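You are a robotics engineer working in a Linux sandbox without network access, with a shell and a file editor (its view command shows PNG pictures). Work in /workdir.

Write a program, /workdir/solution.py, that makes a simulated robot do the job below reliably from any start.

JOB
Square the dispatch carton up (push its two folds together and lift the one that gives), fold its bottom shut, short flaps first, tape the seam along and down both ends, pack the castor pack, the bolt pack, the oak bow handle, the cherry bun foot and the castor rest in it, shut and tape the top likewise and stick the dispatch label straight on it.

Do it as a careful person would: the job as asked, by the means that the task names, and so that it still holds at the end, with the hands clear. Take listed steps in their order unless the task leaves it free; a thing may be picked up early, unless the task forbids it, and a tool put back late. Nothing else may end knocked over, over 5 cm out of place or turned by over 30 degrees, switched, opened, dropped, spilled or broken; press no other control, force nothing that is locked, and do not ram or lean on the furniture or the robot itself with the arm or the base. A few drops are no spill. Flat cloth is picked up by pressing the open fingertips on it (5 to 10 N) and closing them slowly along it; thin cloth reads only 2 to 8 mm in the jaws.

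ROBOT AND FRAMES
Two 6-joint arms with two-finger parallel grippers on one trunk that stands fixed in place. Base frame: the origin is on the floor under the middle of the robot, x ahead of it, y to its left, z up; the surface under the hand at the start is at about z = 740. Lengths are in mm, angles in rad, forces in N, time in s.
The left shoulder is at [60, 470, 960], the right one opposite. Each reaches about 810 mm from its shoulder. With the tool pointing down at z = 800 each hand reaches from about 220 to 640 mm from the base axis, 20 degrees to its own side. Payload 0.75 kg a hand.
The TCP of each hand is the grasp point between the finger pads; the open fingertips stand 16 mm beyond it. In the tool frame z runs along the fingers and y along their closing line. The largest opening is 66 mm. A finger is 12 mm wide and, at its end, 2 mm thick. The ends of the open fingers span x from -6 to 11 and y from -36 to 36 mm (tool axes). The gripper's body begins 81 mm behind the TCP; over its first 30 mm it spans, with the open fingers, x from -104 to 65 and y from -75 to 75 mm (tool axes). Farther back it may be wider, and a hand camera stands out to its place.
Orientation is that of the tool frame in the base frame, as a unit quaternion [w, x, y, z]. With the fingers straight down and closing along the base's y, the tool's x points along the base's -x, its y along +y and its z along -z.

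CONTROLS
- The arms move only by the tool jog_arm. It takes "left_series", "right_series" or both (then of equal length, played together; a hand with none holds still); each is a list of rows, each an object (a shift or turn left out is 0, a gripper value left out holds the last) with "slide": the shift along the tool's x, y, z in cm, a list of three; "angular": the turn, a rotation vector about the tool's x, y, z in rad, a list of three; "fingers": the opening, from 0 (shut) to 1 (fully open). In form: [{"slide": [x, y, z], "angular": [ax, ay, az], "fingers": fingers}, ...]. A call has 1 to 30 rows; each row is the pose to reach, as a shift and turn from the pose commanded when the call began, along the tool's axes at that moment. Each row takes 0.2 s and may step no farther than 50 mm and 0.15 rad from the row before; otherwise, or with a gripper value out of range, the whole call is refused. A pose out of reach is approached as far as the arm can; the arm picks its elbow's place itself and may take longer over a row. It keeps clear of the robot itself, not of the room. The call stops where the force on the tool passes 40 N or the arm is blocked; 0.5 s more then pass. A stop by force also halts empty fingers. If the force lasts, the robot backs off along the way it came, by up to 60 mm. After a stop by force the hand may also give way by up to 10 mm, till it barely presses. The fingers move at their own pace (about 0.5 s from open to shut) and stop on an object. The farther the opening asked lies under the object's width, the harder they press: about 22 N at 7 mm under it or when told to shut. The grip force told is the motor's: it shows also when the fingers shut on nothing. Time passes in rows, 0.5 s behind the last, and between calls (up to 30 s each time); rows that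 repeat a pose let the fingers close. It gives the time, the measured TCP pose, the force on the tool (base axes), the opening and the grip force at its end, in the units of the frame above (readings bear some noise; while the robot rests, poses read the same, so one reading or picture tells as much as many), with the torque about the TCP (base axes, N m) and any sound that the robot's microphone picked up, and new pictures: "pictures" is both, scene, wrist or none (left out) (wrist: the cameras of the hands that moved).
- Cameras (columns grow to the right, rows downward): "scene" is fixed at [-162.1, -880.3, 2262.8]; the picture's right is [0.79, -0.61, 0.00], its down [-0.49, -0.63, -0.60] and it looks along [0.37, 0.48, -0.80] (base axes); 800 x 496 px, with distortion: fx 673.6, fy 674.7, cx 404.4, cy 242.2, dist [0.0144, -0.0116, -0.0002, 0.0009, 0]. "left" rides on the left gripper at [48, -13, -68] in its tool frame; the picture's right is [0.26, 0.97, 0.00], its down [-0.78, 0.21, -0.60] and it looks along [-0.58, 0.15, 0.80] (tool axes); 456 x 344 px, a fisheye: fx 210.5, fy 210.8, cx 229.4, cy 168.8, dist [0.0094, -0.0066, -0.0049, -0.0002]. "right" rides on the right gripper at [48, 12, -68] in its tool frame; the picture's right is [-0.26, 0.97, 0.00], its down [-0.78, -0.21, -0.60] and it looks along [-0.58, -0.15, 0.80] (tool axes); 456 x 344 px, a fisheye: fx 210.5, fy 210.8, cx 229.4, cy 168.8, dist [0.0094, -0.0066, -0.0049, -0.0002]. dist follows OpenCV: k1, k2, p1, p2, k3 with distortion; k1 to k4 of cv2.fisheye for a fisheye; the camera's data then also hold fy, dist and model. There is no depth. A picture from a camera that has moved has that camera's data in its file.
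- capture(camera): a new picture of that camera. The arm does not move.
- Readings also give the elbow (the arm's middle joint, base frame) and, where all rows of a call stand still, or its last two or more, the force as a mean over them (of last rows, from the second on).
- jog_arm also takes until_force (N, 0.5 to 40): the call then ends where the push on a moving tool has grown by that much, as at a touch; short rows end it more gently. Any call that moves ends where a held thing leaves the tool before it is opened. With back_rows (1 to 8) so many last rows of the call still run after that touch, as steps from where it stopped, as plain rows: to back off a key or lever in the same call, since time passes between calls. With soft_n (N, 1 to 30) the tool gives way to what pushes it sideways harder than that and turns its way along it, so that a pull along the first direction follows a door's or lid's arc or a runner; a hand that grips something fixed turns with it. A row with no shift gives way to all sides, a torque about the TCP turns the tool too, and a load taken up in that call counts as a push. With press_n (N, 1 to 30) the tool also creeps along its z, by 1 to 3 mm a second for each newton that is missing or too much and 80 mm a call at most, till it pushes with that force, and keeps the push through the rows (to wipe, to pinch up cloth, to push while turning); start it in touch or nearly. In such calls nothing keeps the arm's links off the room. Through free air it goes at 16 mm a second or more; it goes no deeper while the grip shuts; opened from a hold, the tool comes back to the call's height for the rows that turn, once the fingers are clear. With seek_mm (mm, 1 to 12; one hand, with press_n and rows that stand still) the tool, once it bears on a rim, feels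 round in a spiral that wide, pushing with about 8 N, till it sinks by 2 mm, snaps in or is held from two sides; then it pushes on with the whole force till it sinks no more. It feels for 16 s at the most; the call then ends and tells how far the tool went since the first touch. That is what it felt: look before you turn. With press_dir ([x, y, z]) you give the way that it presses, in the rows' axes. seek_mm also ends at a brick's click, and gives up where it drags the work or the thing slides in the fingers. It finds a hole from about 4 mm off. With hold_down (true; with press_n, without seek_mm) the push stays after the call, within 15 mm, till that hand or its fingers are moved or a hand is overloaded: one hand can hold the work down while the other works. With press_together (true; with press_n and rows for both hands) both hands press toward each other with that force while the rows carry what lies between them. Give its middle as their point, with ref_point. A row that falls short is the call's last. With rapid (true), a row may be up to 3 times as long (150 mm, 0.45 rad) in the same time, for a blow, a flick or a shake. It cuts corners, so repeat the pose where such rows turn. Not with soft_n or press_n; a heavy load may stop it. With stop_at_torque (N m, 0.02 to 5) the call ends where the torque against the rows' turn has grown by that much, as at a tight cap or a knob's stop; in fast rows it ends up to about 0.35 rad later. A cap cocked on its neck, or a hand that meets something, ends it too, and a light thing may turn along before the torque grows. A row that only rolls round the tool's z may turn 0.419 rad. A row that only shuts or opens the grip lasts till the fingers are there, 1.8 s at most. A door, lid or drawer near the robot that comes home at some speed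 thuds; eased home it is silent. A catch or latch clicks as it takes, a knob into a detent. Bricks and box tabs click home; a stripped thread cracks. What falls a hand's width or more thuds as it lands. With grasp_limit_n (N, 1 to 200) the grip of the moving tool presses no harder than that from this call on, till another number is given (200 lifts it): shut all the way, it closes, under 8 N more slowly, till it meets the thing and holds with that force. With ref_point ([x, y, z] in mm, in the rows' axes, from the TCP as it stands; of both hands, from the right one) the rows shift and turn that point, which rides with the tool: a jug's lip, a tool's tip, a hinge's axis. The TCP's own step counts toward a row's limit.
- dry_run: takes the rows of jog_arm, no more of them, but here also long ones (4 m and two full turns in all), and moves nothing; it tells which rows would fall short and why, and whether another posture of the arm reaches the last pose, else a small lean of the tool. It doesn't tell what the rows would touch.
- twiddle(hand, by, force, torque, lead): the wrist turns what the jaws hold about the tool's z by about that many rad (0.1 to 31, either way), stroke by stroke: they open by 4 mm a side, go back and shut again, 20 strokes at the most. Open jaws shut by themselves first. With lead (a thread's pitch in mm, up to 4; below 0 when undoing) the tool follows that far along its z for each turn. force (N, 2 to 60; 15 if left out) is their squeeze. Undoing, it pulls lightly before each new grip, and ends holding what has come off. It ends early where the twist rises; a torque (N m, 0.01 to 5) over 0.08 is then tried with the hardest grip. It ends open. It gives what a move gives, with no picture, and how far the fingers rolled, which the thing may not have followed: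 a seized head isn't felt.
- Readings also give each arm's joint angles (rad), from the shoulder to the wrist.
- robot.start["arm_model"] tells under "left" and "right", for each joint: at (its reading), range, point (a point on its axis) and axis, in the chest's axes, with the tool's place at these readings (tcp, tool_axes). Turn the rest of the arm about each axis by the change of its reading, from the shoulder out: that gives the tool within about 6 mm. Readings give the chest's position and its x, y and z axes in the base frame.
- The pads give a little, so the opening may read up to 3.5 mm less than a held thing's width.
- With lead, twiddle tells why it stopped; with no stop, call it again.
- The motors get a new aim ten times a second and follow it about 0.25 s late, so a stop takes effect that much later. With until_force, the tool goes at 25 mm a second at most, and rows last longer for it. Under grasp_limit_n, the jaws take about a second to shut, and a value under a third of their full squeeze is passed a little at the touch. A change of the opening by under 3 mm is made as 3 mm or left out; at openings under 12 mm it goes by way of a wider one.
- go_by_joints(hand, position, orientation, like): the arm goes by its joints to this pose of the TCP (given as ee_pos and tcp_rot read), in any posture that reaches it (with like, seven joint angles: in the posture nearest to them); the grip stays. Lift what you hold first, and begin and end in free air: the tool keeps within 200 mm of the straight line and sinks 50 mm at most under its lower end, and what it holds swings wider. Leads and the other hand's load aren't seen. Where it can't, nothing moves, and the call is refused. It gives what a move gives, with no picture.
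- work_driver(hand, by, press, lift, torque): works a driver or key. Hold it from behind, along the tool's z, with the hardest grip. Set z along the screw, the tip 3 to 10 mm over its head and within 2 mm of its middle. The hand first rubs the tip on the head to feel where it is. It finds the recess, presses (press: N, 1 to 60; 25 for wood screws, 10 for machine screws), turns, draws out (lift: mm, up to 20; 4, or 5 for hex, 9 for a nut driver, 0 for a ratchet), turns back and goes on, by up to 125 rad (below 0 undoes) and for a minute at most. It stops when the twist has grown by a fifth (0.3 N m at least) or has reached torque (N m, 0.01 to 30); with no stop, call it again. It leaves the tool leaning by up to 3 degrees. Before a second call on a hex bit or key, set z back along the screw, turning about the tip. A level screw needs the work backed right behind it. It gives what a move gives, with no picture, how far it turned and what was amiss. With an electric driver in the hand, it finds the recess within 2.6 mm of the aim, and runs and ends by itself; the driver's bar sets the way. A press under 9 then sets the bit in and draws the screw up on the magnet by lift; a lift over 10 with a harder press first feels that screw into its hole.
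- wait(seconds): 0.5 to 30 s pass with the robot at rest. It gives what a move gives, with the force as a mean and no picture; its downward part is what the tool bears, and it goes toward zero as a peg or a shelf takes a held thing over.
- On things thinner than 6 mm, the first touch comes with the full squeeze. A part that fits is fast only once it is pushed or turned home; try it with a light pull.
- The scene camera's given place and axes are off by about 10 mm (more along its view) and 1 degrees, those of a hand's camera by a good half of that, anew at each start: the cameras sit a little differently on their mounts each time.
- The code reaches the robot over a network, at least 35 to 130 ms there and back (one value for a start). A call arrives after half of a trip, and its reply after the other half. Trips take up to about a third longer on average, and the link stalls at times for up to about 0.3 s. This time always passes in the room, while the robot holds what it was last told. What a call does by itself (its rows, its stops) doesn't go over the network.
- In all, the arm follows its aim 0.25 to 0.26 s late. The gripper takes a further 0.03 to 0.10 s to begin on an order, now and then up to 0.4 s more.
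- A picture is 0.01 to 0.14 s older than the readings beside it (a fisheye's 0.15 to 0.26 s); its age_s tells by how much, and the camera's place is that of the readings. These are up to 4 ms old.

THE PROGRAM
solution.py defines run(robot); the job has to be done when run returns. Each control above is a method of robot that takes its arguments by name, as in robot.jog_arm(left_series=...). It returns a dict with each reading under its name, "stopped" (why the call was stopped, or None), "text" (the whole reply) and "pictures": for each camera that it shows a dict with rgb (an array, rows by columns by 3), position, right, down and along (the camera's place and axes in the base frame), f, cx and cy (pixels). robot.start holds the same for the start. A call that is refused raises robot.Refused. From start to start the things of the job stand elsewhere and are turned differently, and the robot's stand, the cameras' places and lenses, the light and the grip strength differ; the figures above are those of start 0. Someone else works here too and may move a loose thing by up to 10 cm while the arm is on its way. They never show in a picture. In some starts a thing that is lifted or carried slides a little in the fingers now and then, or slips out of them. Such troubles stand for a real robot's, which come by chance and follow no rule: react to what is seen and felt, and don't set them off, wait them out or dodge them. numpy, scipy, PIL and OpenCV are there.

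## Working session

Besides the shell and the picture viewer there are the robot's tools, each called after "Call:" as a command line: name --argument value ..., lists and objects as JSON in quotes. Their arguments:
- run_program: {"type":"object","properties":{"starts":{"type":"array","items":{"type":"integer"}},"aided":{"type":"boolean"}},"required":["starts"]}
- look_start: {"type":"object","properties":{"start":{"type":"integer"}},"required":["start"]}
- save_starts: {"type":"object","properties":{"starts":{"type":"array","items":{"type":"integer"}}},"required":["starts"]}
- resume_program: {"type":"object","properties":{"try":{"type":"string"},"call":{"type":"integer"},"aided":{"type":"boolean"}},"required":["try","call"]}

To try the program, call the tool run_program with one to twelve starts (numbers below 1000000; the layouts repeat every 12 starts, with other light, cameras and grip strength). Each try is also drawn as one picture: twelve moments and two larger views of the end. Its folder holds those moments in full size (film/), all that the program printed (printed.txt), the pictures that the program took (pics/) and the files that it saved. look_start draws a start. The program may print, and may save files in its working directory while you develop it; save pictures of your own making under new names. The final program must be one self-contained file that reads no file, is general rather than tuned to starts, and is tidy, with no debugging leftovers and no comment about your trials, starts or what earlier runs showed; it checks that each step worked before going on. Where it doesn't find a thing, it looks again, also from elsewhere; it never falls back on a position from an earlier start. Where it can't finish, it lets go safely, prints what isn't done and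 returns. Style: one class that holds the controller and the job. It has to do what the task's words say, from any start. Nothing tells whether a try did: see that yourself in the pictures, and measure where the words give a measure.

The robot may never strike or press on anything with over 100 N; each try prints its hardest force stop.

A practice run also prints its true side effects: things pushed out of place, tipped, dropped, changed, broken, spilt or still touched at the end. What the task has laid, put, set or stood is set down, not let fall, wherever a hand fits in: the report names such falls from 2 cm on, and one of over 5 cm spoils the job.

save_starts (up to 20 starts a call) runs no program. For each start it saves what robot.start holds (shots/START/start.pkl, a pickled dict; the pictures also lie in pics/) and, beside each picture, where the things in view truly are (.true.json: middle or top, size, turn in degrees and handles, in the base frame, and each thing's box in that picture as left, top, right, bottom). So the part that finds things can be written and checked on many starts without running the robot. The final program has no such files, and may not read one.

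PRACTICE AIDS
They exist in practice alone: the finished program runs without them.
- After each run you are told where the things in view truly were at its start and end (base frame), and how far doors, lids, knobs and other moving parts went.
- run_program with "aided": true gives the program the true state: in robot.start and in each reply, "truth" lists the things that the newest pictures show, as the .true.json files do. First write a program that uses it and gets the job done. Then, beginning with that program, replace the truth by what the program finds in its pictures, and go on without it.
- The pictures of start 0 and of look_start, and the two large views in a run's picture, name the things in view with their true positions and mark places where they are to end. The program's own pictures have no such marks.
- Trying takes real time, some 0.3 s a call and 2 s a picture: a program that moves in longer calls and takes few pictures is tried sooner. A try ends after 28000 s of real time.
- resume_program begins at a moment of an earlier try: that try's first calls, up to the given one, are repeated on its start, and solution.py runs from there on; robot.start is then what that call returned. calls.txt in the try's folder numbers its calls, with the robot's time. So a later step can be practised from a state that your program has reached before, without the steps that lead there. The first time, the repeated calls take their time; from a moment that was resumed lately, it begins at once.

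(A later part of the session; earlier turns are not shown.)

```bash
cd /workdir && cat dev/p0.py dev/p1.py
```

```text
"""Square up, tape, pack, close and label a dispatch carton with two soft arms."""
import cv2
import numpy as np
from scipy.ndimage import gaussian_filter, map_coordinates
from scipy.optimize import least_squares
from scipy.spatial.transform import Rotation


# ---------------------------------------------------------------- geometry (mm, degrees)

def vec(*a):
    return np.array(a, float)


def norm(v):
    return float(np.linalg.norm(v))


def unit(v):
    return np.asarray(v, float) / norm(v)


def sind(d):
    return np.sin(np.radians(d))


def cosd(d):
    return np.cos(np.radians(d))


def wrap(a, period=360.0):
    return (a + period / 2) % period - period / 2


def heading(v):
    return float(np.degrees(np.arctan2(v[1], v[0])))


def rot(v):
    """Rotation matrix of a rotation vector in radians."""
    return cv2.Rodrigues(np.asarray(v, float))[0]


def rotvec(R):
    return Rotation.from_matrix(R).as_rotvec()


def Rx(d):
    return rot([np.radians(d), 0, 0])


def Ry(d):
    return rot([0, np.radians(d), 0])


def Rz(d):
    return rot([0, 0, np.radians(d)])


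def axes(z, y):
    """Orientation with this z axis and its y axis as near to y as can be."""
    z = unit(z)
    y = unit(y - z * np.dot(y, z))
    return np.column_stack([np.cross(y, z), y, z])


X, Y, Z = np.eye(3)
DOWN = axes(-Z, Y)
TABLE = 740.0


def leaning(head, lean, roll=0):
    """Tool tipped from straight down toward a heading; at roll 0 its camera is underneath."""
    return Rz(head) @ Ry(-lean) @ DOWN @ Rz(roll)


# ---------------------------------------------------------------- the arms

HANDS = ("left", "right")
SIDE = {"left": 1, "right": -1}
UPPER_ARM, FOREARM, HAND, ELBOW_BEND, TIP = 305.9, 300.0, 200.0, 0.1965, 16.0
FULL_OPEN = 66.0
JOINT_LOW = vec(-3.054, -1.815, 0.3, -3.054, -1.833, -3.054)
JOINT_HIGH = vec(3.054, 1.222, 3.107, 3.054, 2.199, 3.054)
STIFFNESS = vec(72, 250, 227, 70, 160, 22)                  # N m / rad
FRICTION = np.radians([0.25, 0.6, 0.58, 0.25, 0.18, 0.4])   # lag behind the command
SAG = np.radians([0, 0.13, 0.15, 0.85, 0.5, 0])             # per N m of own weight
FLEX = np.radians([0, 0, 0, 1.1, 0.5, 0])                   # per N m, unseen by the motors
HAND_OUTLINE = np.array([(x, y * s, z) for s in (-1, 1) for x, y, z in (
    (0, 36, 16), (0, 45, -35), (0, 75, -81), (0, 75, -115), (-104, 25, -81), (-104, 25, -125),
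    (65, 25, -65), (65, 25, -110), (0, 35, -200))], float)


def shoulder(hand):
    return vec(60, 470 * SIDE[hand], 960)


def forward(hand, q):
    """TCP, tool axes, Jacobian (m, rad) and the joint torques of the arm's own weight."""
    s, base = -SIDE[hand], shoulder(hand)
    waist = rot([0, 0, s * q[0]])
    elbow = base + waist @ rot([0, q[1] + ELBOW_BEND, 0])[:, 2] * UPPER_ARM
    fore = waist @ rot([0, q[1] + q[2], 0])
    wrist = elbow + fore[:, 2] * FOREARM
    rolled = fore @ rot([0, 0, s * q[3]])
    bent = rolled @ rot([0, q[4], 0])
    R = bent @ rot([0, 0, s * q[5]])
    p = wrist + HAND * R[:, 2]
    axis = np.array([s * Z, waist[:, 1], waist[:, 1], s * fore[:, 2], rolled[:, 1], s * R[:, 2]])
    pivot = np.array([base, base, elbow, wrist, wrist, wrist])
    lever = np.cross(axis, p - pivot) / 1000
    weight = np.zeros(6)
    for newton, place, n in ((8, (base + elbow) / 2, 2), (9, (elbow + wrist) / 2, 3),
                             (9, wrist + 70 * R[:, 2], 6)):
        arm = (place - pivot[:n]) / 1000
        weight[:n] -= newton * (axis[:n, 0] * arm[:, 1] - axis[:n, 1] * arm[:, 0])
    return p, R, np.hstack([lever, axis]).T, weight


def inverse(hand, p, R):
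    """Joint angles of both wrist postures; none when the pose is out of reach."""
    s = -SIDE[hand]
    w = p - HAND * R[:, 2] - shoulder(hand)
    d = norm(w)
    if not 60 < d < UPPER_ARM + FOREARM - 0.5:
        return []
    yaw, pitch = np.arctan2(w[1], w[0]), np.arctan2(np.hypot(w[0], w[1]), w[2])
    a = pitch - np.arccos((UPPER_ARM ** 2 + d * d - FOREARM ** 2) / (2 * UPPER_ARM * d))
    b = pitch + np.arccos((FOREARM ** 2 + d * d - UPPER_ARM ** 2) / (2 * FOREARM * d))
    M = (rot([0, 0, yaw]) @ rot([0, b, 0])).T @ R
    bend = np.arccos(np.clip(M[2, 2], -1, 1))
    roll, spin = np.arctan2(M[1, 2], M[0, 2]), np.arctan2(M[2, 1], -M[2, 0])
    return [vec(s * yaw, a - ELBOW_BEND, b - a + ELBOW_BEND, s * wrap(roll + k, 2 * np.pi),
                sign * bend, s * wrap(spin + k, 2 * np.pi)) for sign, k in ((1, 0), (-1, np.pi))]


def joint_margin(q):
    return float(np.min(np.minimum(q - JOINT_LOW, JOINT_HIGH - q)))


def at_tip(p, R, *rest):
    """Waypoint that puts the fingertips, not the TCP, at p."""
    return (p - TIP * R[:, 2], R, *rest)


# ---------------------------------------------------------------- pictures

def project(cam, points):
    """Pixels of points in a fisheye picture; cam holds the lens, the place p and the axes R."""
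    c = (np.asarray(points, float) - cam["p"]) @ cam["R"]
    r = np.hypot(c[..., 0], c[..., 1]) + 1e-9
    t = np.minimum(np.arctan2(r, c[..., 2]), 1.5)
    k, t2 = cam["dist"], t * t
    s = np.where(t < 1.3, t * (1 + t2 * (k[0] + t2 * (k[1] + t2 * (k[2] + t2 * k[3])))), 2 * t) / r
    return np.stack([cam["f"] * s * c[..., 0] + cam["cx"], cam["fy"] * s * c[..., 1] + cam["cy"]], -1)


def sample(image, uv, order=1):
    return map_coordinates(image, [uv[..., 1], uv[..., 0]], order=order, cval=0)


def edge_points(edges, spacing):
    """Points, directions and outward normals along edges (from, to, outward)."""
    rows = []
    for a, b, out in edges:
        n = max(2, round(norm(b - a) / spacing))
        rows += [(a + (b - a) * (k + 0.5) / n, unit(b - a), out) for k in range(n)]
    return tuple(np.array(rows).transpose(1, 0, 2))


def edge_normals(cam, P, T, N):
    u = project(cam, P)
    t = project(cam, P + T) - u
    n = np.stack([-t[..., 1], t[..., 0]], -1) / (np.linalg.norm(t, axis=-1, keepdims=True) + 1e-9)
    return u, n * np.sign(((project(cam, P + N) - u) * n).sum(-1, keepdims=True))


def find_edges(cam, image, mask, P, T, N, reach, least=12):
    """Where the image falls off most steeply, within reach pixels across each edge point."""
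    u, n = edge_normals(cam, P, T, N)
    s = np.arange(-reach - 1.5, reach + 1.6, 0.5)
    uv = u[:, None] + s[None, :, None] * n[:, None]
    v, m = sample(image, uv), sample(mask, uv, 0) > 0
    fall = (v[:, :-4] - v[:, 4:]) * (m[:, :-4] & m[:, 4:])
    s = s[2:-2]
    k = np.clip((fall * (1 - 0.3 * (s / reach) ** 2)).argmax(1), 1, len(s) - 2)
    a, b, c = (fall[np.arange(len(k)), k + d] for d in (-1, 0, 1))
    shift = s[k] + np.clip(0.25 * (a - c) / np.minimum(a - 2 * b + c, -1e-6), -0.5, 0.5)
    seen = m[:, m.shape[1] // 2]
    return u + shift[:, None] * n, n, seen & (b > least) & (a > 0) & (c > 0), seen


def fill(cam, solids, grow=0):
    """Mask of convex solids, each given by its corners."""
    mask = np.zeros(cam["rgb"].shape[:2], np.uint8)
    k = np.linspace(0, 1, 5)[:, None, None, None]
    for corners in solids:
        corners = np.asarray(corners, float)
        uv = project(cam, corners[None, None] * k + corners[None, :, None] * (1 - k)).reshape(-1, 2)
        cv2.fillConvexPoly(mask, cv2.convexHull(np.round(uv * 8).astype(np.int32)), 1, shift=3)
    return cv2.dilate(mask, np.ones((2 * grow + 1,) * 2, np.uint8)) > 0


def nudged(cam, x):
    """The camera shifted by x[:3] mm and turned by x[3:] mrad."""
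    return dict(cam, p=cam["p"] + x[:3], R=rot(x[3:] / 1000) @ cam["R"])


def grid(*ranges):
    return np.stack(np.meshgrid(*ranges, indexing="ij"), -1).reshape(-1, len(ranges))


def contrast(cam, image, mask, P, T, N, gap):
    """Mean fall of the image across edge points; P may hold many guesses at once."""
    u, n = edge_normals(cam, P, T, N)
    a, b = u - gap * n, u + gap * n
    return ((sample(image, a) - sample(image, b)) * sample(mask, a, 0) * sample(mask, b, 0)).mean(-1)


def resect(cam, image, mask, model, reaches, spread):
    """Camera pose that lays a model's edges on the picture, its information matrix, and the
    share of the edge points in view that agree."""
    P, T, N = model
    x = np.zeros(6)
    for reach in reaches:
        U, n, ok, seen = find_edges(nudged(cam, x), image, mask, P, T, N, reach)
        fit = least_squares(
            lambda x: np.r_[((project(nudged(cam, x), P[ok]) - U[ok]) * n[ok]).sum(1), x / spread * reach / 6],
            x, loss="cauchy", f_scale=reach / 5, max_nfev=15)
        x = fit.x
    J = fit.jac[:-6]
    return nudged(cam, x), J.T @ J, np.sum(np.abs(fit.fun[:-6]) < 1) / max(seen.sum(), 40)


def tan_image(rgb):
    return gaussian_filter(rgb[..., 0].astype(float) - rgb[..., 2], 0.6)


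# ---------------------------------------------------------------- the things

LENGTH, WIDTH, HEIGHT, FLAP, BOARD = 240.0, 170.0, 101.0, 85.0, 3.5
REACH = 136.0                       # from the walls' middle to the edge of a straight flap
MIDDLE = vec(380, -20, 90)          # x, y and heading of the seam where the carton is turned over
BENCH = vec(420, -110, 140)         # and where it is taped


def finger_edges():
    edges = []
    for s in (-1, 1):
        edges += [(vec(-1, 33 * s, 16), vec(7, 33 * s, 16), Z)] * 4
        edges += [(vec(-3, 33 * s, 16), vec(-12, 33 * s, -34), -X),
                  (vec(8, 35 * s, 16), vec(20, 46 * s, -34), vec(1, s, 0))]
    return edge_points(edges, 2.6)


def finger_solids(opening):
    rings = [(17, -4, 9, 3), (-40, -14, 24, 17), (-52, -16, 28, 40), (-85, -20, 28, 40)]
    return [[(x, s * (opening / 2 + y), z) for z, x0, x1, thick in pair for x in (x0, x1) for y in (0, thick)]
            for s in (-1, 1) for pair in zip(rings, rings[1:])]


def flat_edges():
    """Outline of the flat carton about the middle of the wall that it lies on."""
    edges = [(vec(-45, 120, 3.5), vec(45, 120, 3.5), Y), (vec(-45, -290, 12), vec(45, -290, 12), -Y)]
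    for s in (-1, 1):
        edges += [(vec(136 * s, -285, 13.5), vec(136 * s, -55, 13.5), s * X),
                  (vec(136 * s, -42, 3.5), vec(136 * s, 115, 3.5), s * X),
                  (vec(55 * s, 118, 3.5), vec(131 * s, 118, 3.5), Y),
                  (vec(55 * s, -288, 13.5), vec(131 * s, -288, 13.5), -Y)]
    return edge_points(edges, 7)


def placed(model, p, R):
    P, T, N = model
    return P @ R.T + p, T @ R.T, N @ R.T


class Trouble(Exception):
    """A step could not be done."""


class CartonJob:
    """The controller of both arms and the job that they do."""

    def __init__(self, robot):
        self.robot = robot
        self.now = dict(robot.start)
        self.offset = {h: np.zeros(6) for h in HANDS}     # joint zeros, rad
        self.mount = {h: np.zeros(6) for h in HANDS}      # camera mount errors, mm and mrad
        self.lead = {h: np.zeros(6) for h in HANDS}       # friction that is being made up for
        self.trim = {h: np.zeros(6) for h in HANDS}
        self.load = {h: None for h in HANDS}              # weight in N and its place in the tool
        self.carried = {h: [] for h in HANDS}             # outline of the load, in the tool
        self.box = vec(440, -40, 90)                      # x, y and heading of the carton's seam
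        self.bulk = vec(0, 0, 0)                          # its half length, half width and height
        self.lens, self.sent, self.plan, self.goal = {}, {}, {}, {}
        for h in HANDS:
            self.lens[h] = self.as_view(h, robot.start["pictures"][h])
            self.take_as_is(h)
        self.init_job()

    # ------------------------------------------------------------ readings

    def read_pose(self, h):
        w, x, y, z = self.now[h + "_tcp_rot"]
        return vec(*self.now[h + "_ee_pos"]), Rotation.from_quat([x, y, z, w]).as_matrix()

    def read_joints(self, h):
        told = np.delete(vec(*self.now[h + "_joint angles"]), 2)
        return self.nearest(h, *self.read_pose(h), told, strict=False)

    def joints(self, h):
        q = self.read_joints(h)
        return q + self.offset[h] + FLEX * forward(h, q)[3]

    def pose(self, h):
        """Where the TCP truly is."""
        return forward(h, self.joints(h))[:2]

    def tip(self, h):
        p, R = self.pose(h)
        return p + TIP * R[:, 2]

    def width(self, h):
        return float(self.now[h + "_grip_width"])

    def force(self, h):
        return vec(*self.now[h + "_force"])

    # ------------------------------------------------------------ motion

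    @staticmethod
    def nearest(h, p, R, q, strict=True):
        found = [q + wrap(k - q, 2 * np.pi) for k in inverse(h, p, R)]
        if found:
            return min(found, key=lambda k: np.abs(k - q).sum())
        if strict:
            raise Trouble(f"the {h} hand cannot reach {np.round(p)}")
        return q

    def take_as_is(self, h):
        """After a stop the robot holds the measured pose: plan on from there."""
        q = self.read_joints(h)
        self.sent[h] = forward(h, q - SAG * forward(h, q)[3])[:2]
        self.plan[h] = self.joints(h)
        opening = self.goal[h][2] if h in self.goal else FULL_OPEN
        self.goal[h] = (*self.pose(h), opening, np.zeros(3))
        self.lead[h] = np.zeros(6)

    def command(self, h, q, push):
        """The pose to ask for so that the soft joints come to q and the tool pushes so."""
        _, R, J, weight = forward(h, q)
        self.lead[h] = np.clip(self.lead[h] + 3 * (q - self.plan[h]), -FRICTION, FRICTION)
        self.plan[h] = q
        wrench = np.r_[push, 0, 0, 0]
        if self.load[h]:
            newton, place = self.load[h]
            wrench = wrench + newton * np.r_[Z, np.cross(R @ place, Z) / 1000]
        q = q - self.offset[h] - (FLEX + SAG) * weight + J.T @ wrench / STIFFNESS
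        q = np.clip(q + self.lead[h] + self.trim[h], JOINT_LOW + 0.02, JOINT_HIGH - 0.02)
        return forward(h, q)[:2]

    def call(self, name, **args):
        reply = getattr(self.robot, name)(**args)
        self.now.update(reply)
        return reply

    def play(self, paths, hold=0, **options):
        """Run rows (p, R, opening, push) of true poses; tells whether they ran to the end."""
        count = max(len(path) for path in paths.values()) + hold
        solved = {}
        for h, path in paths.items():
            q, solved[h] = self.plan[h], []
            for way in path + path[-1:] * (count - len(path)):
                q = self.nearest(h, way[0], way[1], q)
                if joint_margin(q - self.offset[h]) < -0.03:
                    raise Trouble(f"the {h} arm cannot turn far enough at {np.round(way[0])}")
                solved[h].append((q, way))
        rows = {h: [] for h in paths}
        last = {h: self.sent[h] for h in paths}
        for k in range(count):
            poses = {h: self.command(h, solved[h][k][0], solved[h][k][1][3]) for h in paths}
            n = max(self.steps(last[h], poses[h], 49, 0.148) for h in paths)
            for h in paths:
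                self.goal[h] = solved[h][k][1]
                rows[h] += [(*self.between(last[h], poses[h], (i + 1) / n), self.goal[h][2])
                            for i in range(n)]
            last = poses
        for k in range(0, len(next(iter(rows.values()))), 30):
            series = {}
            for h in paths:
                p0, R0 = self.sent[h]
                series[h + "_series"] = [
                    {"slide": (R0.T @ (p - p0) / 10).tolist(), "angular": rotvec(R0.T @ R).tolist(),
                     "fingers": float(np.clip(g / FULL_OPEN, 0, 1))} for p, R, g in rows[h][k:k + 30]]
            reply = self.call("jog_arm", **series, **options)
            for h in paths:
                self.sent[h] = rows[h][k:k + 30][-1][:2]
            if reply["stopped"]:
                for h in paths:
                    self.take_as_is(h)
                return False
        return True

    @staticmethod
    def steps(a, b, shift, turn):
        return max(1, int(np.ceil(max(norm(b[0] - a[0]) / shift, norm(rotvec(b[1] @ a[1].T)) / turn))))

    @staticmethod
    def between(a, b, k):
        return a[0] + k * (b[0] - a[0]), rot(k * rotvec(b[1] @ a[1].T)) @ a[1]

    def move(self, ways, step=36, **options):
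        """Straight lines through waypoints (p, R, opening, push); the hands keep in step.
        An opening that is left out stays as it is, a push that is left out is none."""
        paths, last = {h: [] for h in ways}, {h: self.goal[h] for h in ways}
        for k in range(max(len(w) for w in ways.values())):
            ahead = {}
            for h, w in ways.items():
                p, R, g, push = (*w[min(k, len(w) - 1)], None, None)[:4]
                ahead[h] = (vec(*p), R, last[h][2] if g is None else g,
                            np.zeros(3) if push is None else vec(*push))
            n = max(max(self.steps(last[h], ahead[h], step, min(0.12, step / 150)),
                        int(norm(ahead[h][3] - last[h][3]) * 2 / step)) for h in ways)
            for h, (_, _, g, push) in ahead.items():
                paths[h] += [(*self.between(last[h], ahead[h], i / n), g,
                              last[h][3] + (push - last[h][3]) * i / n) for i in range(1, n + 1)]
            last = ahead
        return self.play(paths, **options)

    def posture(self, h, ways):
        """How well the arm can run through poses, and the joint angles to begin with."""
        best = (-9.0, None)
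        for first in inverse(h, *ways[0][:2]):
            q, margin = first, 0.25
            for way in ways:
                reached = self.nearest(h, way[0], way[1], q, strict=False)
                margin, q = min(margin, joint_margin(reached - self.offset[h]) - 9 * (reached is q)), reached
            merit = margin - 0.03 * np.abs(first - self.plan[h]).max() - 0.02 * abs(first[3])
            best = max(best, (merit, first), key=lambda b: b[0])
        return best

    def clearance(self, h, q):
        """How far a hand and what it carries stay from the carton and the things on the table."""
        p, R = forward(h, q)[:2]
        points = p + np.vstack([HAND_OUTLINE, *self.carried[h]]) @ R.T
        local = (points - vec(*self.box[:2], TABLE)) @ Rz(self.box[2])
        return min(np.max(np.abs(local) - self.bulk, 1).min(), points[:, 2].min() - TABLE - 65)

    def swing(self, ways, **options):
        """Go through free air, along lines of the joints that arch over what is in the way,
        to each hand's first waypoint, in the posture that suits the further ones."""
        arcs, n = {}, 1
        for h, way in ways.items():
            start, end = self.plan[h], self.posture(h, way)[1]
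            if end is None or joint_margin(end) < 0:
                raise Trouble(f"the {h} hand cannot reach {np.round(way[0][0])}")
            wanted = min(25, self.clearance(h, start) - 3, self.clearance(h, end) - 3)
            for arch in np.arange(0, 0.61, 0.1):
                def arc(k, start=start, end=end, arch=arch):
                    return start + (end - start) * k - vec(0, arch, 0, 0, 0, 0) * np.sin(np.pi * k)
                if min(self.clearance(h, arc(k)) for k in np.linspace(0, 1, 16)) > wanted:
                    break
            probe = [forward(h, arc(k / 8)) for k in range(9)]
            n = max(n, int(np.abs(end - start).max() / 0.2) + 1,
                    *(-(-self.steps(a, b, 44 / 20, 0.135 / 20) * 8 // 20) for a, b in zip(probe, probe[1:])))
            arcs[h] = arc, (*way[0], self.goal[h][2])[2]
        return self.play({h: [(*forward(h, arc(k / n))[:2], opening, np.zeros(3)) for k in range(1, n + 1)]
                          for h, (arc, opening) in arcs.items()}, **options)

    def grip(self, openings, rows=3, **options):
        return self.play({h: [(*self.goal[h][:2], g, self.goal[h][3])] * rows
                          for h, g in openings.items()}, **options)

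    def jump(self, h, p, R):
        """The robot's own joint move, which also makes the commanded pose known."""
        q = self.posture(h, [(p, R)])[1]
        self.sent[h] = self.command(h, q, np.zeros(3))
        self.goal[h] = (p, R, self.goal[h][2], np.zeros(3))
        x, y, z, w = Rotation.from_matrix(self.sent[h][1]).as_quat().tolist()
        reply = self.call("go_by_joints", hand=h, position=self.sent[h][0].tolist(),
                          orientation=[w, x, y, z], like=np.insert(q, 2, 0).tolist())
        if reply["stopped"]:
            self.take_as_is(h)

    # ------------------------------------------------------------ cameras

    def as_view(self, h, picture):
        p, R = self.read_pose(h)
        view = {k: picture[k] for k in ("rgb", "f", "fy", "cx", "cy", "dist")}
        looks = np.array([picture["right"], picture["down"], picture["along"]], float).T
        u, _, w = np.linalg.svd(R.T @ looks)
        q = self.read_joints(h)
        view.update(hand=h, q=q + FLEX * forward(h, q)[3], opening=self.width(h),
                    seat=(R.T @ (vec(*picture["position"]) - p), u @ w))
        return view

    def look(self, h):
        return self.as_view(h, self.call("capture", camera=h)["pictures"][h])

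    def view_pose(self, h, target, eye, head, up=10):
        """Tool pose that has the camera at eye, with target a little over the picture's middle
        and the picture's lower edge toward the heading."""
        place, looks = self.lens[h]["seat"]
        R = axes(target - eye, Rz(head) @ X) @ Rx(-up) @ looks.T
        return eye - R @ place, R
```

```bash
cd /workdir && cat dev/p2.py dev/p3.py dev/zdev.py dev/mock.py dev/scan.py; cat dev/resume.txt
```

```text
    def seat(self, view, mount=None):
        """The camera in its tool's frame."""
        cam = dict(view, p=view["seat"][0], R=view["seat"][1])
        return nudged(cam, self.mount[view["hand"]] if mount is None else mount)

    def camera(self, view, offset=None, mount=None):
        """The camera in the base frame."""
        h = view["hand"]
        p, R = forward(h, view["q"] + (self.offset[h] if offset is None else offset))[:2]
        cam = self.seat(view, mount)
        return dict(cam, p=p + R @ cam["p"], R=R @ cam["R"])

    def clear_part(self, view):
        """The part of a picture that is inside the lens circle and not behind the fingers."""
        v, u = np.indices(view["rgb"].shape[:2])
        lit = np.hypot(u - view["cx"], v - view["cy"]) < 1.04 * view["f"]
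        return (lit & ~fill(self.seat(view), finger_solids(view["opening"]), 3)).astype(float)

    # ------------------------------------------------------------ calibration

    def find_fingers(self, views):
        """Camera place in the tool, from the open fingers, which stay dark in all pictures."""
        image = -gaussian_filter(np.max([v["rgb"][..., 0] for v in views], 0).astype(float), 0.6)
        cam, (P, T, N), mask = self.seat(views[0], np.zeros(6)), finger_edges(), np.ones_like(image)
        shifts = grid(*[np.arange(-16, 16.1, 2)] * 3)
        best = shifts[contrast(cam, image, mask, P[::3] - shifts[:, None], T[::3], N[::3], 3).argmax()]
        return resect(nudged(cam, np.r_[best, 0, 0, 0]), image, mask, (P, T, N), (6, 4, 2),
                      vec(5, 5, 5, 10, 10, 10))

    def find_flat(self, view):
        """Rough x, y and turn of the flat carton anywhere on the table."""
        cam, image, mask = self.camera(view), tan_image(view["rgb"]), self.clear_part(view)
        image = gaussian_filter(np.clip(image, 0, 110), 3)
        spots = grid(np.arange(250, 650, 12), np.arange(-200, 280, 12), [TABLE])
        best = []
        for turn in range(-48, 49, 6):
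            P, T, N = placed([a[::3] for a in flat_edges()], 0, Rz(turn))
            score = contrast(cam, image, mask, P + spots[:, None], T, N, 6)
            best.append((score.max(), *spots[score.argmax()][:2], turn))
        return vec(*max(best)[1:])

    def sight_flat(self, view, flat):
        """The camera's pose as the flat carton shows it, in the carton's frame."""
        cam, image, mask = self.camera(view), tan_image(view["rgb"]), self.clear_part(view)
        C = Rz(flat[2])
        cam.update(p=C.T @ (cam["p"] - vec(*flat[:2], TABLE)), R=C.T @ cam["R"])
        P, T, N = (a[::2] for a in flat_edges())
        turns = grid(*[np.arange(-175, 176, 35)] * 3)
        turned = np.einsum("kji,nj->kni", Rotation.from_rotvec(turns / 1000).as_matrix(), P - cam["p"])
        score = contrast(cam, gaussian_filter(np.clip(image, 0, 110), 2), mask, turned + cam["p"], T, N, 5)
        return max((resect(nudged(cam, np.r_[0, 0, 0, turns[k]]), image, mask, flat_edges(),
                           (12, 8, 4, 3), vec(15, 15, 15, 50, 50, 50)) for k in np.argsort(-score)[:3]),
                   key=lambda sight: sight[2])

    def adjust(self, fingers, sights, flat):
        """Joint zeros, camera mounts and the carton's place that suit all sightings best."""
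        def whiten(information, spread):
            covariance = np.linalg.inv(information + 1e-6 * np.eye(6)) + np.diag(spread ** 2)
            return np.linalg.inv(np.linalg.cholesky(covariance))

        def gap(cam, seen, p=0, C=np.eye(3)):
            return np.r_[C.T @ (cam["p"] - p) - seen["p"], rotvec(C.T @ cam["R"] @ seen["R"].T) * 1000]

        tips = {h: whiten(fingers[h][1], vec(0.7, 0.7, 0.7, 4, 4, 4)) for h in HANDS}
        weights = [whiten(sight[1], vec(2, 2, 2, 5, 5, 5)) for sight in sights]
        spread = np.tile(np.r_[np.radians([1.5, 1.2, 1.2, 3, 3, 3]) * 1000, 5, 5, 5, 10, 10, 10], 2)

        def errors(x):
            own = dict(zip(HANDS, x[:24].reshape(2, 2, 6)))
            out = [x[:24] / spread, (x[24:] - flat) / 500]
            out += [tips[h] @ gap(self.seat(fingers[h][0], own[h][1]), fingers[h][0]) for h in HANDS]
            for (seen, _, _), weight in zip(sights, weights):
                zeros, mount = own[seen["hand"]]
                out.append(weight @ gap(self.camera(seen, zeros / 1000, mount), seen,
                                        vec(*x[24:26], TABLE), Rz(x[26])))
            return np.concatenate(out)

        start = np.concatenate([np.r_[self.offset[h] * 1000, self.mount[h]] for h in HANDS] + [flat])
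        fit = least_squares(errors, start, loss="soft_l1", f_scale=2, max_nfev=8, diff_step=None)
        for h, (zeros, mount) in zip(HANDS, fit.x[:24].reshape(2, 2, 6)):
            self.offset[h], self.mount[h] = zeros / 1000, mount
        return fit.x[24:], np.abs(fit.fun[39:]).reshape(-1, 6).max(1)

    def calibrate_from(self, views):
        fingers = {h: self.find_fingers([v for v in views if v["hand"] == h]) for h in HANDS}
        flat, _ = self.adjust(fingers, [], np.zeros(3))
        flat, sights, misfit = self.find_flat(views[0]), [], [np.inf]
        for view in views:
            sight = self.sight_flat(view, flat)
            if sight[2] > 0.6:
                sights.append(sight)
                flat, misfit = self.adjust(fingers, sights, flat)
        if any(sum(s[0]["hand"] == h for s in sights) < 3 for h in HANDS) or np.median(misfit) > 3:
            return None
        return flat

    def calibrate(self):
        """Look at the flat carton from several sides: that gives its place and the arms' errors."""
        for h in HANDS:
            try:
                self.jump(h, self.pose(h)[0] + 30 * Z, DOWN)
            except self.robot.Refused:
                pass
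        target = vec(440, -40, TABLE)
        for higher in (0, 40, -20):
            views = []
            for eye, head in (((320, 170, 1130), 0), ((300, 170, 1010), -70), ((430, 290, 960), 10),
                              ((460, 280, 1000), 85), ((290, 240, 1150), 105)):
                self.swing({h: [self.view_pose(h, target, vec(*eye) * vec(1, SIDE[h], 1) + higher * Z,
                                               head * SIDE[h])] for h in HANDS}, hold=1)
                views += [self.look(h) for h in HANDS]
                if len(views) == 2:
                    flat = self.find_flat(views[0])
                    target = vec(*flat[:2], TABLE) - 85 * Rz(flat[2]) @ Y
            flat = self.calibrate_from(views)
            if flat is not None:
                return flat
        raise Trouble("the flat carton was not found")


    # ------------------------------------------------------------ squaring up

    def at_fold(self, y, z, lean, push=(0, 0), opening=0):
        """The right-hand fingertip on the line along which the flat carton is pushed."""
        C = Rz(self.flat[2])
        tip = vec(-25, y + opening / 2 * cosd(lean), z + opening / 2 * sind(lean))
        return at_tip(vec(*self.flat[:2], TABLE) + C @ tip, C @ Rx(lean) @ DOWN, opening, C @ vec(0, *push))

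    def on_line(self, h):
        return (Rz(-self.flat[2]) @ (self.tip(h) - vec(*self.flat[:2], TABLE)))[1:]

    def break_folds(self, force):
        """Push the two folds together and lift the right one; tells whether it gave."""
        at = self.at_fold
        self.swing({"left": [at(140, 100, -30)], "right": [at(-303, 100, 20)]})
        self.move({"left": [at(133, 20, -30)], "right": [at(-301, 20, 20)]})
        self.move({"left": [at(128, 4, -30), at(128, 0, -30, (0, -4))],
                   "right": [at(-300, 4, 20), at(-300, 0, 20, (0, -4))]}, step=8)
        stop, low = self.on_line("left"), self.on_line("right")[1]
        self.move({"left": [at(*stop, -30, (0, -0.7 * force))], "right": [at(-300, low + 8, 20)]}, step=10)
        fold = stop[0] - 413
        self.move({"left": [at(*stop, -30, (-0.8 * force, -0.7 * force))],
                   "right": [at(fold, low + 8, 20), at(fold, low + 8, 20, (force, 0)),
                             at(fold + 2, 25, 16, (force, 1)), at(fold + 5, 45, 2, (force, 1))]}, step=8)
        self.show('lift', 'lr')
        self.flat[:2] += (Rz(self.flat[2]) @ Y)[:2] * (self.on_line("left")[0] - 123)

        def raised(angle, push, lean):
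            return at(-125 - WIDTH * cosd(angle), 7 + WIDTH * sind(angle), lean, (push, 0))

        self.move({"left": [at(123, stop[1], -30, (-6, -8))],
                   "right": [raised(25, 10, 15), raised(40, 5, 25), raised(55, 3, 30)]}, step=15)
        self.show('55', 'r'); self.P(self.on_line("left"), self.on_line("right"))
        gave = 325 < self.on_line("left")[0] - self.on_line("right")[0] < 365
        self.move({"left": [at(123, stop[1], -30, (-2, -4))],
                   "right": [raised(40, 2, 25), raised(20, 0, 15), at(-305, 70, 12), at(-305, 100, 12)]}, step=20)
        return gave

    def bend_folds(self):
        """Hook the raised fold and take it over the top and well past square, for it springs back."""
        at, lean = self.at_fold, 12
        low = self.on_line("left")[1]

        def hook(angle, push=(0, 0), slid=0, up=0, back=0):
            tipped = np.interp(angle, [110, 160], [lean, 0])
            hang = FULL_OPEN * sind(tipped)
            y = -LENGTH / 2 - WIDTH * cosd(angle) - BOARD * min(1, 1 / np.tan(np.radians(angle / 2)))
            y += hang * (np.tan(np.radians(tipped)) - np.tan(np.radians(max(0, angle - 90))))
            return at(y + slid - back, 7 + WIDTH * sind(angle) - hang + up, tipped, push, FULL_OPEN)

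        shift = max(range(-70, -171, -10), key=lambda slid: slid / 1000 + min(
            self.posture("left", [at(123 + slid, 0, -42)])[0], self.posture("right", [hook(133, slid=slid)])[0]))
        self.move({"right": [hook(12, up=60, back=15), hook(12, back=15), hook(12)]}, step=20)
        self.move({"left": [at(123, low, -30, (-6, -6))],
                   "right": [hook(13, (8, 0)), hook(20, (8, 0)), hook(40, (7, 0)), hook(55, (6, -1))]}, step=15)
        self.show('hook55', 'r')
        slides = [(angle, np.interp(angle, [55, 90], [0, shift])) for angle in (65, 75, 85, 90)]
        self.move({"left": [at(123 + slid, low + 2, np.interp(angle, [55, 80], [-30, -42]), (-4, 0))
                            for angle, slid in slides],
                   "right": [hook(angle, (4, -3), slid) for angle, slid in slides]}, step=15)
        self.move({"right": [hook(90, (2, -8), shift)]}, step=15)
        self.show('90', 'lr')
        self.move({"left": [at(180 + shift, 20, -42), at(100, 100, -42), at(200, 150, -30)]})
        self.move({"right": [hook(angle, (0, -5), shift) for angle in np.linspace(90, 133, 6)]}, step=20)
        self.show('133', 'r')
        self.call("wait", seconds=15)
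        self.move({"right": [hook(angle, (0, -2), shift) for angle in (125, 115, 105, 97)]
                   + [hook(95, slid=shift, up=40, back=15), hook(95, slid=shift - 60, up=70)]}, step=25)
        self.box = vec(*(self.flat[:2] + shift * (Rz(self.flat[2]) @ Y)[:2]), self.flat[2] + 90)
        self.bulk = vec(LENGTH / 2, REACH, WIDTH + 4)

import pickle, os, sys, traceback, time
np.set_printoptions(precision=1, suppress=True, linewidth=200)
class Dev(CartonJob):
    mock=property(lambda s:type(s.robot).__name__=='Mock')
    def T(s): return {k:t for k,t in s.truth.items() if t['t']==s.now['t']}
    def ang(s):
        T=s.T(); return next((T[k]['now'] if k!='back wall' else 180-T[k]['now'] for k in('left wall','right wall','back wall') if k in T),-1)
    def __init__(s,robot):
        s.n=0; s.f=open('log.txt','w'); s.rec=[]; s.quiet=False; s.vn=0; s.robot=robot; s.now=dict(robot.start); s.truth={}
        if s.now['t']>0:
            sn=[pickle.load(open(f,'rb')) for f in open('/workdir/dev/resume.txt').read().split()[-6:][::-1]]
            d=lambda x:abs(x[0]['t']-s.now['t'])+sum(norm(vec(*x[0][h+'_ee_pos'])-s.now[h+'_ee_pos']) for h in HANDS)
            sn=min(sn,key=d); s.__dict__.update(sn[1]); s.P('resumed',s.n,round(d(sn),1))
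        else: super().__init__(robot)
        s.upd(robot.start)
    def upd(s,r):
        for t in r.get('truth') or []: s.truth[t['name'].replace('dispatch ','').replace('carton ','')]=dict(t,t=s.now['t'])
    def truebox(s):
        if s.mock: return s.box
        T=s.T(); c=vec(*T['carton']['centre'][:2]); a=Rz(T['carton']['yaw'])@X; hd=s.box[2]+wrap(heading(a)-s.box[2],180); n=(Rz(hd)@Y)[:2]
        w=[vec(*T[k]['centre'][:2]) for k in('left wall','right wall','back wall') if k in T]
        n=n*np.sign((w[0]-c)@n); m=c+87*n
        if 'back wall' in T: m=(c+T['back wall']['centre'][:2])/2
        return vec(*(m+s.gauge),hd)
    gauge=vec(0,0)
    def snap(s):
        if s.mock: return
        d={k:v for k,v in s.__dict__.items() if k not in('robot','f','rec','now') and not callable(v)}
        os.makedirs('snaps',exist_ok=True); pickle.dump(({k:v for k,v in s.now.items() if k!='pictures'},d),open('snaps/%d.pkl'%s.n,'wb'))
    def P(s,*a): print(*a,file=s.f,flush=True)
    def call(s,name,**a):
        r=super().call(name,**a); s.n+=1; s.upd(r); s.rec.append({k:v for k,v in r.items() if k!='pictures'})
        extra=[l for l in r['text'].split('\n') if l and not l.startswith(('left_','right_','t:','chest')) and 'joints allow' not in l and 'stops so far' not in l]
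        if extra and name!='capture': s.P('  >>',s.n,' | '.join(extra)[:150])
        return r
    def as_view(s,h,pic):
        v=super().as_view(h,pic); v['truth']={k:t for k,t in s.truth.items() if t['t']==s.now['t']}; v['n']=s.n
        os.makedirs('views',exist_ok=True); pickle.dump((v,s.offset,s.mount),open('views/%03d_%s.pkl'%(s.n,h[0]),'wb'))
        return v
    def tr(s):
        T={k:t for k,t in s.truth.items() if t['t']==s.now['t']}; o=''
        if 'carton' in T: c=T['carton']; o+=f"C{c['centre']} y{c['yaw']} t{c['tilt']} "
        o+='a=%.1f '%s.ang()
        for k,t in sorted(T.items()):
            if 'now' in t and 'wall' not in k and abs(t['now'])>2: o+=''.join(w[0]+(w[1] if w in('back','bottom') else '') for w in k.split()[:2])+f"={t['now']:.0f} "
        if 'red tape gun' in T and getattr(s,'showgun',0): c=T['red tape gun']; o+=f"G{c['centre']} y{c['yaw']} t{c['tilt']} "
        return o.replace('.0','')
    def show(s,tag='',hs=()):
        o=f'[{s.n}] {tag} t={s.now["t"]:.1f} '+s.tr()
        for h in hs:
            h={'l':'left','r':'right'}[h[0]]
            p,R=s.pose(h); c,C=s.goal[h][:2]
            o+=f'\n    {h[0]} p={p} e={p-c} re={np.degrees(rotvec(R@C.T))} F={s.force(h)} g={s.width(h)}'
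        s.P(o); s.snap()
    def play(s,*a,**k):
        ok=super().play(*a,**k)
        if s.mock: s.P('  mock',s.n,*[f'{h[0]}:{np.degrees(s.plan[h]).round().astype(int).tolist()} m{np.degrees(joint_margin(s.plan[h])):.0f}' for h in a[0]])
        if ok: s.rec[-1]['cmd']=dict(s.sent)
        return ok
def run(robot):
    s=Dev(robot); t=time.time()
    try: exp(s)
    except Exception: s.P('Traceback',*[f'{f.name}:{f.lineno}' for f in traceback.extract_tb(sys.exc_info()[2])],repr(sys.exc_info()[1]))
    s.P('real %.0f s, sim %.0f s'%(time.time()-t,s.now['t'])); pickle.dump(s.rec,open('rec.pkl','wb'))
"""mock.py START | mock.py RUNDIR CALL : kinematics only"""
import sys,os,pickle,json,glob,numpy as np
sys.path.insert(0,'/workdir'); import solution as S
from scipy.spatial.transform import Rotation as Rot
class Refused(Exception): pass
class Mock:
    mock=True; Refused=Refused
    def __init__(s,a):
        k=a[0] if len(a)==1 else str(int(a[0].rstrip('/').split('start')[-1].split('_')[0])%12)
        s.start=pickle.load(open(f'/workdir/shots/{k}/start.pkl','rb')); s.pics=s.start['pictures']
        s.start['truth']=list({t['name']:t for f in glob.glob(f'/workdir/shots/{k}/pics/*.true.json') for t in json.load(open(f))['things']}.values())
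        s.cmd={}; s.seat={}
        for h in S.HANDS:
            p,R=s.pose(h); c=s.pics[h]; s.seat[h]=(R.T@(c['position']-p),R.T@np.array([c['right'],c['down'],c['along']]).T)
        if len(a)>1: f=f'{a[0]}/snaps/{a[1]}.pkl'; open('/workdir/dev/resume.txt','a').write(f+'\n'); sn=pickle.load(open(f,'rb')); s.start={**sn[0],'pictures':{}}
        s.now=dict(s.start); s.cmd={h:s.pose(h) for h in S.HANDS}
        if len(a)>1: s.cmd=dict(sn[1]['sent'])
    def pose(s,h):
        w,x,y,z=s.start[h+'_tcp_rot']; return np.array(s.start[h+'_ee_pos']),Rot.from_quat([x,y,z,w]).as_matrix()
    def put(s,h,p,R,q=None):
        q=S.CartonJob.nearest(h,p,R,np.delete(np.array(s.now[h+'_joint angles']),2) if q is None else q,False)
        x,y,z,w=Rot.from_matrix(R).as_quat(); s.now.update({h+'_ee_pos':list(p),h+'_tcp_rot':[w,x,y,z],h+'_joint angles':list(np.insert(q,2,0))})
    def out(s,dt,**k): s.now['t']+=dt; return {**s.now,'stopped':None,'text':'','pictures':{},**k}
    def jog_arm(s,**a):
        for h in S.HANDS:
            rows=a.get(h+'_series')
            if not rows: continue
            assert len(rows)<=30; n=len(rows); p0,R0=last=s.cmd[h]
            for r in rows:
                p,R=p0+R0@np.array(r['slide'])*10,R0@S.rot(r['angular'])
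                assert S.norm(p-last[0])<=50 and S.norm(S.rotvec(R@last[1].T))<=.15; last=p,R; s.put(h,p,R); s.now[h+'_grip_width']=r['fingers']*66
            s.cmd[h]=last
        return s.out(.2*n+.6)
    def go_by_joints(s,hand,position,orientation,like):
        w,x,y,z=orientation; s.cmd[hand]=np.array(position),Rot.from_quat([x,y,z,w]).as_matrix(); s.put(hand,*s.cmd[hand],np.delete(np.array(like),2)); return s.out(2)
    def wait(s,seconds): return s.out(seconds)
    def capture(s,camera):
        c=dict(s.pics[camera])
        if camera in s.cmd:
            p,R=s.cmd[camera]; c['position']=p+R@s.seat[camera][0]; c['right'],c['down'],c['along']=(R@s.seat[camera][1]).T
        return {'stopped':None,'text':'','pictures':{camera:c}}
a=[os.path.abspath(sys.argv[1]),sys.argv[2]] if len(sys.argv)>2 else sys.argv[1:]
m=Mock(a); os.makedirs('/tmp/mock',exist_ok=True); os.chdir('/tmp/mock'); S.run(m)
t=open('log.txt').read(); print(t[t.index('Traceback'):] if 'Traceback' in t else t.split('\n')[-2])
import sys; sys.path.insert(0,'/workdir')
from solution import *
def margin(h,ways):
    best=(-99,None)
    for q in inverse(h,*ways[0][:2]):
        m=9; q0=q; which=None
        for w in ways:
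            r=CartonJob.nearest(h,w[0],w[1],q,False)
            if r is q and w is not ways[0]: m=-1.7; which='reach'; break
            q=r; mm=np.minimum(q-JOINT_LOW,JOINT_HIGH-q)
            if mm.min()<m: m=mm.min(); which=int(mm.argmin())
        best=max(best,(round(np.degrees(m)),which),key=lambda b:b[0])
    return best
def gunways(c,head,rim,rolled,gam=51,b1=-3,b2=55,L=180):
    u=vec(sind(gam)*(1 if rolled else -1),0,cosd(gam)); v=-Y if rolled else Y; A=np.column_stack([u,v,np.cross(u,v)]); r=L*u-33*v
    t=Rz(head)@X; o=[]
    for a,z,b in [(-150,-50,b1),(-131,-50,b1),(-131,0,b1),(-120,12,b1),(-60,12,10),(0,12,25),(60,12,40),(120,12,b2),(131,0,b2),(131,-55,b2),(135,-55,25)]:
        R=Rz(head+180)@Ry(-b)@np.column_stack([-Z,X,-Y])@A.T
        o.append((vec(*c,740+rim+z)+a*t-R@r,R))
    return o
def endway(h,c,head,z,tilt):
    inw=-SIDE[h]*Rz(head)@X
    return max((margin(h,[at_tip(vec(*c,z)-inw*122,axes(inw*cosd(tilt)-Z*sind(tilt),s*Rz(head)@Y))]) for s in(1,-1)),key=lambda b:b[0])
if __name__=='__main__':
  for head in (90,105,115,125,135):
    for c in ((350,-100),(390,-80),(390,-30),(440,-60),(440,-120)):
        print(head,c,'gun rolled',[margin('right',gunways(c,head,rim,1)) for rim in(187,105)],'plain',[margin('right',gunways(c,head,rim,0))[0] for rim in(187,105)],'ends',[endway('right',c,head,z,20)[0] for z in(876,825)])
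/workdir/runs/015_start3/snaps/17.pkl
/workdir/runs/015_start10/snaps/17.pkl
/workdir/runs/015_start10/snaps/17.pkl
/workdir/runs/015_start3/snaps/17.pkl
/workdir/runs/015_start10/snaps/17.pkl
/workdir/runs/015_start10/snaps/17.pkl
/workdir/runs/022_start3/snaps/25.pkl
/workdir/runs/021_start10/snaps/24.pkl
/workdir/runs/021_start10/snaps/24.pkl
/workdir/runs/024_start3/snaps/30.pkl
/workdir/runs/015_start10/snaps/17.pkl
/workdir/runs/026_start3/snaps/36.pkl
/workdir/runs/025_start10/snaps/38.pkl
/workdir/runs/025_start10/snaps/38.pkl
/workdir/runs/025_start10/snaps/38.pkl
/workdir/runs/026_start3/snaps/36.pkl
/workdir/runs/026_start3/snaps/36.pkl
/workdir/runs/026_start3/snaps/36.pkl
/workdir/runs/026_start3/snaps/36.pkl
/workdir/runs/031_start3/snaps/42.pkl
/workdir/runs/031_start3/snaps/48.pkl
/workdir/runs/033_start6/snaps/33.pkl
/workdir/runs/033_start6/snaps/33.pkl
/workdir/runs/035_start6/snaps/36.pkl
/workdir/runs/035_start6/snaps/36.pkl
/workdir/runs/033_start6/snaps/33.pkl
/workdir/runs/038_start6/snaps/50.pkl
/workdir/runs/038_start6/snaps/50.pkl
/workdir/runs/038_start6/snaps/46.pkl
/workdir/runs/038_start6/snaps/46.pkl
/workdir/runs/038_start6/snaps/40.pkl
/workdir/runs/038_start6/snaps/40.pkl
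/workdir/runs/038_start6/snaps/40.pkl
/workdir/runs/038_start6/snaps/40.pkl
/workdir/runs/038_start6/snaps/40.pkl
/workdir/runs/038_start6/snaps/40.pkl
/workdir/runs/045_start6/snaps/45.pkl
/workdir/runs/046_start6/snaps/63.pkl
/workdir/runs/046_start6/snaps/63.pkl
```

Call:
resume_program --try "046_start6" --call 63 --aided true

```text
start 6: the program ran to its end; ended at 211 s after 19 calls; force stops 0; side effects: spares carton back bottom is still touched; picture: runs/048_start6/film.png
truly, at the start (base frame, mm): dispatch carton middle [490.0, 40.0, 742.0], turned -90.0 degrees; castor pack middle [709.0, 243.0, 757.0], turned -111.0 degrees; dispatch carton inside top [445.0, 40.0, 828.0], turned -90.0 degrees; bolt pack middle [554.0, 308.0, 755.0], turned 55.0 degrees; oak bow handle middle [440.0, 267.0, 755.0], turned -149.0 degrees; cherry bun foot middle [407.0, 397.0, 759.0], turned -148.0 degrees; castor rest middle [327.0, 278.0, 749.0], turned -41.0 degrees; dispatch label middle [575.0, -490.0, 815.0], turned -90.0 degrees; dispatch carton back bottom flap middle [396.0, -130.0, 752.0], turned to 0.0 degrees (shut 90.0, open 0.0); dispatch carton front bottom flap middle [396.0, 40.0, 742.0], turned to 0.0 degrees (shut 90.0, open 0.0); dispatch carton left bottom flap middle [400.0, 75.0, 749.0], turned to 0.0 degrees (shut 90.0, open 0.0); dispatch carton back wall middle [490.0, -130.0, 752.0], turned to 178.0 degrees (shut 90.0, open 0.0); dispatch carton left wall middle [490.0, 75.0, 749.0], turned to 2.0 degrees (shut 90.0, open 0.0); dispatch carton left top flap middle [580.0, 75.0, 749.0], turned to 0.0 degrees (shut 90.0, open 0.0); dispatch carton back top flap middle [584.0, -130.0, 752.0], turned to 0.0 degrees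 (shut 90.0, open 0.0); dispatch carton front top flap middle [584.0, 40.0, 742.0], turned to 0.0 degrees (shut 90.0, open 0.0)
truly, at the end (base frame, mm): dispatch carton middle [301.0, -294.0, 876.0], turned -30.0 degrees; castor pack middle [709.0, 243.0, 757.0], turned -111.0 degrees; dispatch carton inside top [344.0, -218.0, 921.0], turned -30.0 degrees; bolt pack middle [554.0, 308.0, 755.0], turned 55.0 degrees; oak bow handle middle [440.0, 267.0, 755.0], turned -149.0 degrees; cherry bun foot middle [407.0, 397.0, 759.0], turned -148.0 degrees; castor rest middle [327.0, 278.0, 749.0], turned -41.0 degrees; dispatch label middle [575.0, -490.0, 815.0], turned -90.0 degrees; dispatch carton back wall middle [392.0, -146.0, 876.0], turned to 92.3 degrees (shut 90.0, open 0.0); dispatch carton back bottom flap middle [383.0, -162.0, 966.0], turned to 25.6 degrees (shut 90.0, open 0.0); dispatch carton front bottom flap middle [310.0, -277.0, 966.0], turned to 26.0 degrees (shut 90.0, open 0.0); dispatch carton right bottom flap middle [416.0, -257.0, 924.0], turned to 88.6 degrees (shut 90.0, open 0.0); dispatch carton left bottom flap middle [277.0, -182.0, 924.0], turned to 88.9 degrees (shut 90.0, open 0.0); dispatch carton back top flap middle [393.0, -145.0, 783.0], turned to -1.6 degrees (shut 90.0, open 0.0); dispatch carton left wall middle [241.0, -159.0, 876.0], turned to 87.7 degrees (shut 90.0, open 0.0); dispatch carton right wall middle [453.0, -280.0, 876.0], turned to 87.7 degrees (shut 90.0, open 0.0)
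truly, parts that move: dispatch carton back bottom flap turns from 90 (shut) to 0 (open) degrees: 0 at the start, 0 to 55.8 on the way, 25.6 at the end; dispatch carton front bottom flap turns from 90 (shut) to 0 (open) degrees: 0 at the start, -0.6 to 53.3 on the way, 26 at the end; dispatch carton left bottom flap turns from 90 (shut) to 0 (open) degrees: 0 at the start, 0 to 88.9 on the way, 88.9 at the end; dispatch carton back wall turns from 90 (shut) to 0 (open) degrees: 178 at the start, 91 to 178 on the way, 92.3 at the end; dispatch carton left wall turns from 90 (shut) to 0 (open) degrees: 2 at the start, 2 to 89 on the way, 87.7 at the end; dispatch carton left top flap turns from 90 (shut) to 0 (open) degrees: 0 at the start, 0 to 0 on the way, -0 at the end; dispatch carton back top flap turns from 90 (shut) to 0 (open) degrees: 0 at the start, -9 to 0.6 on the way, -1.6 at the end; dispatch carton front top flap turns from 90 (shut) to 0 (open) degrees: 0 at the start, 0 to 0 on the way, 0 at the end
```

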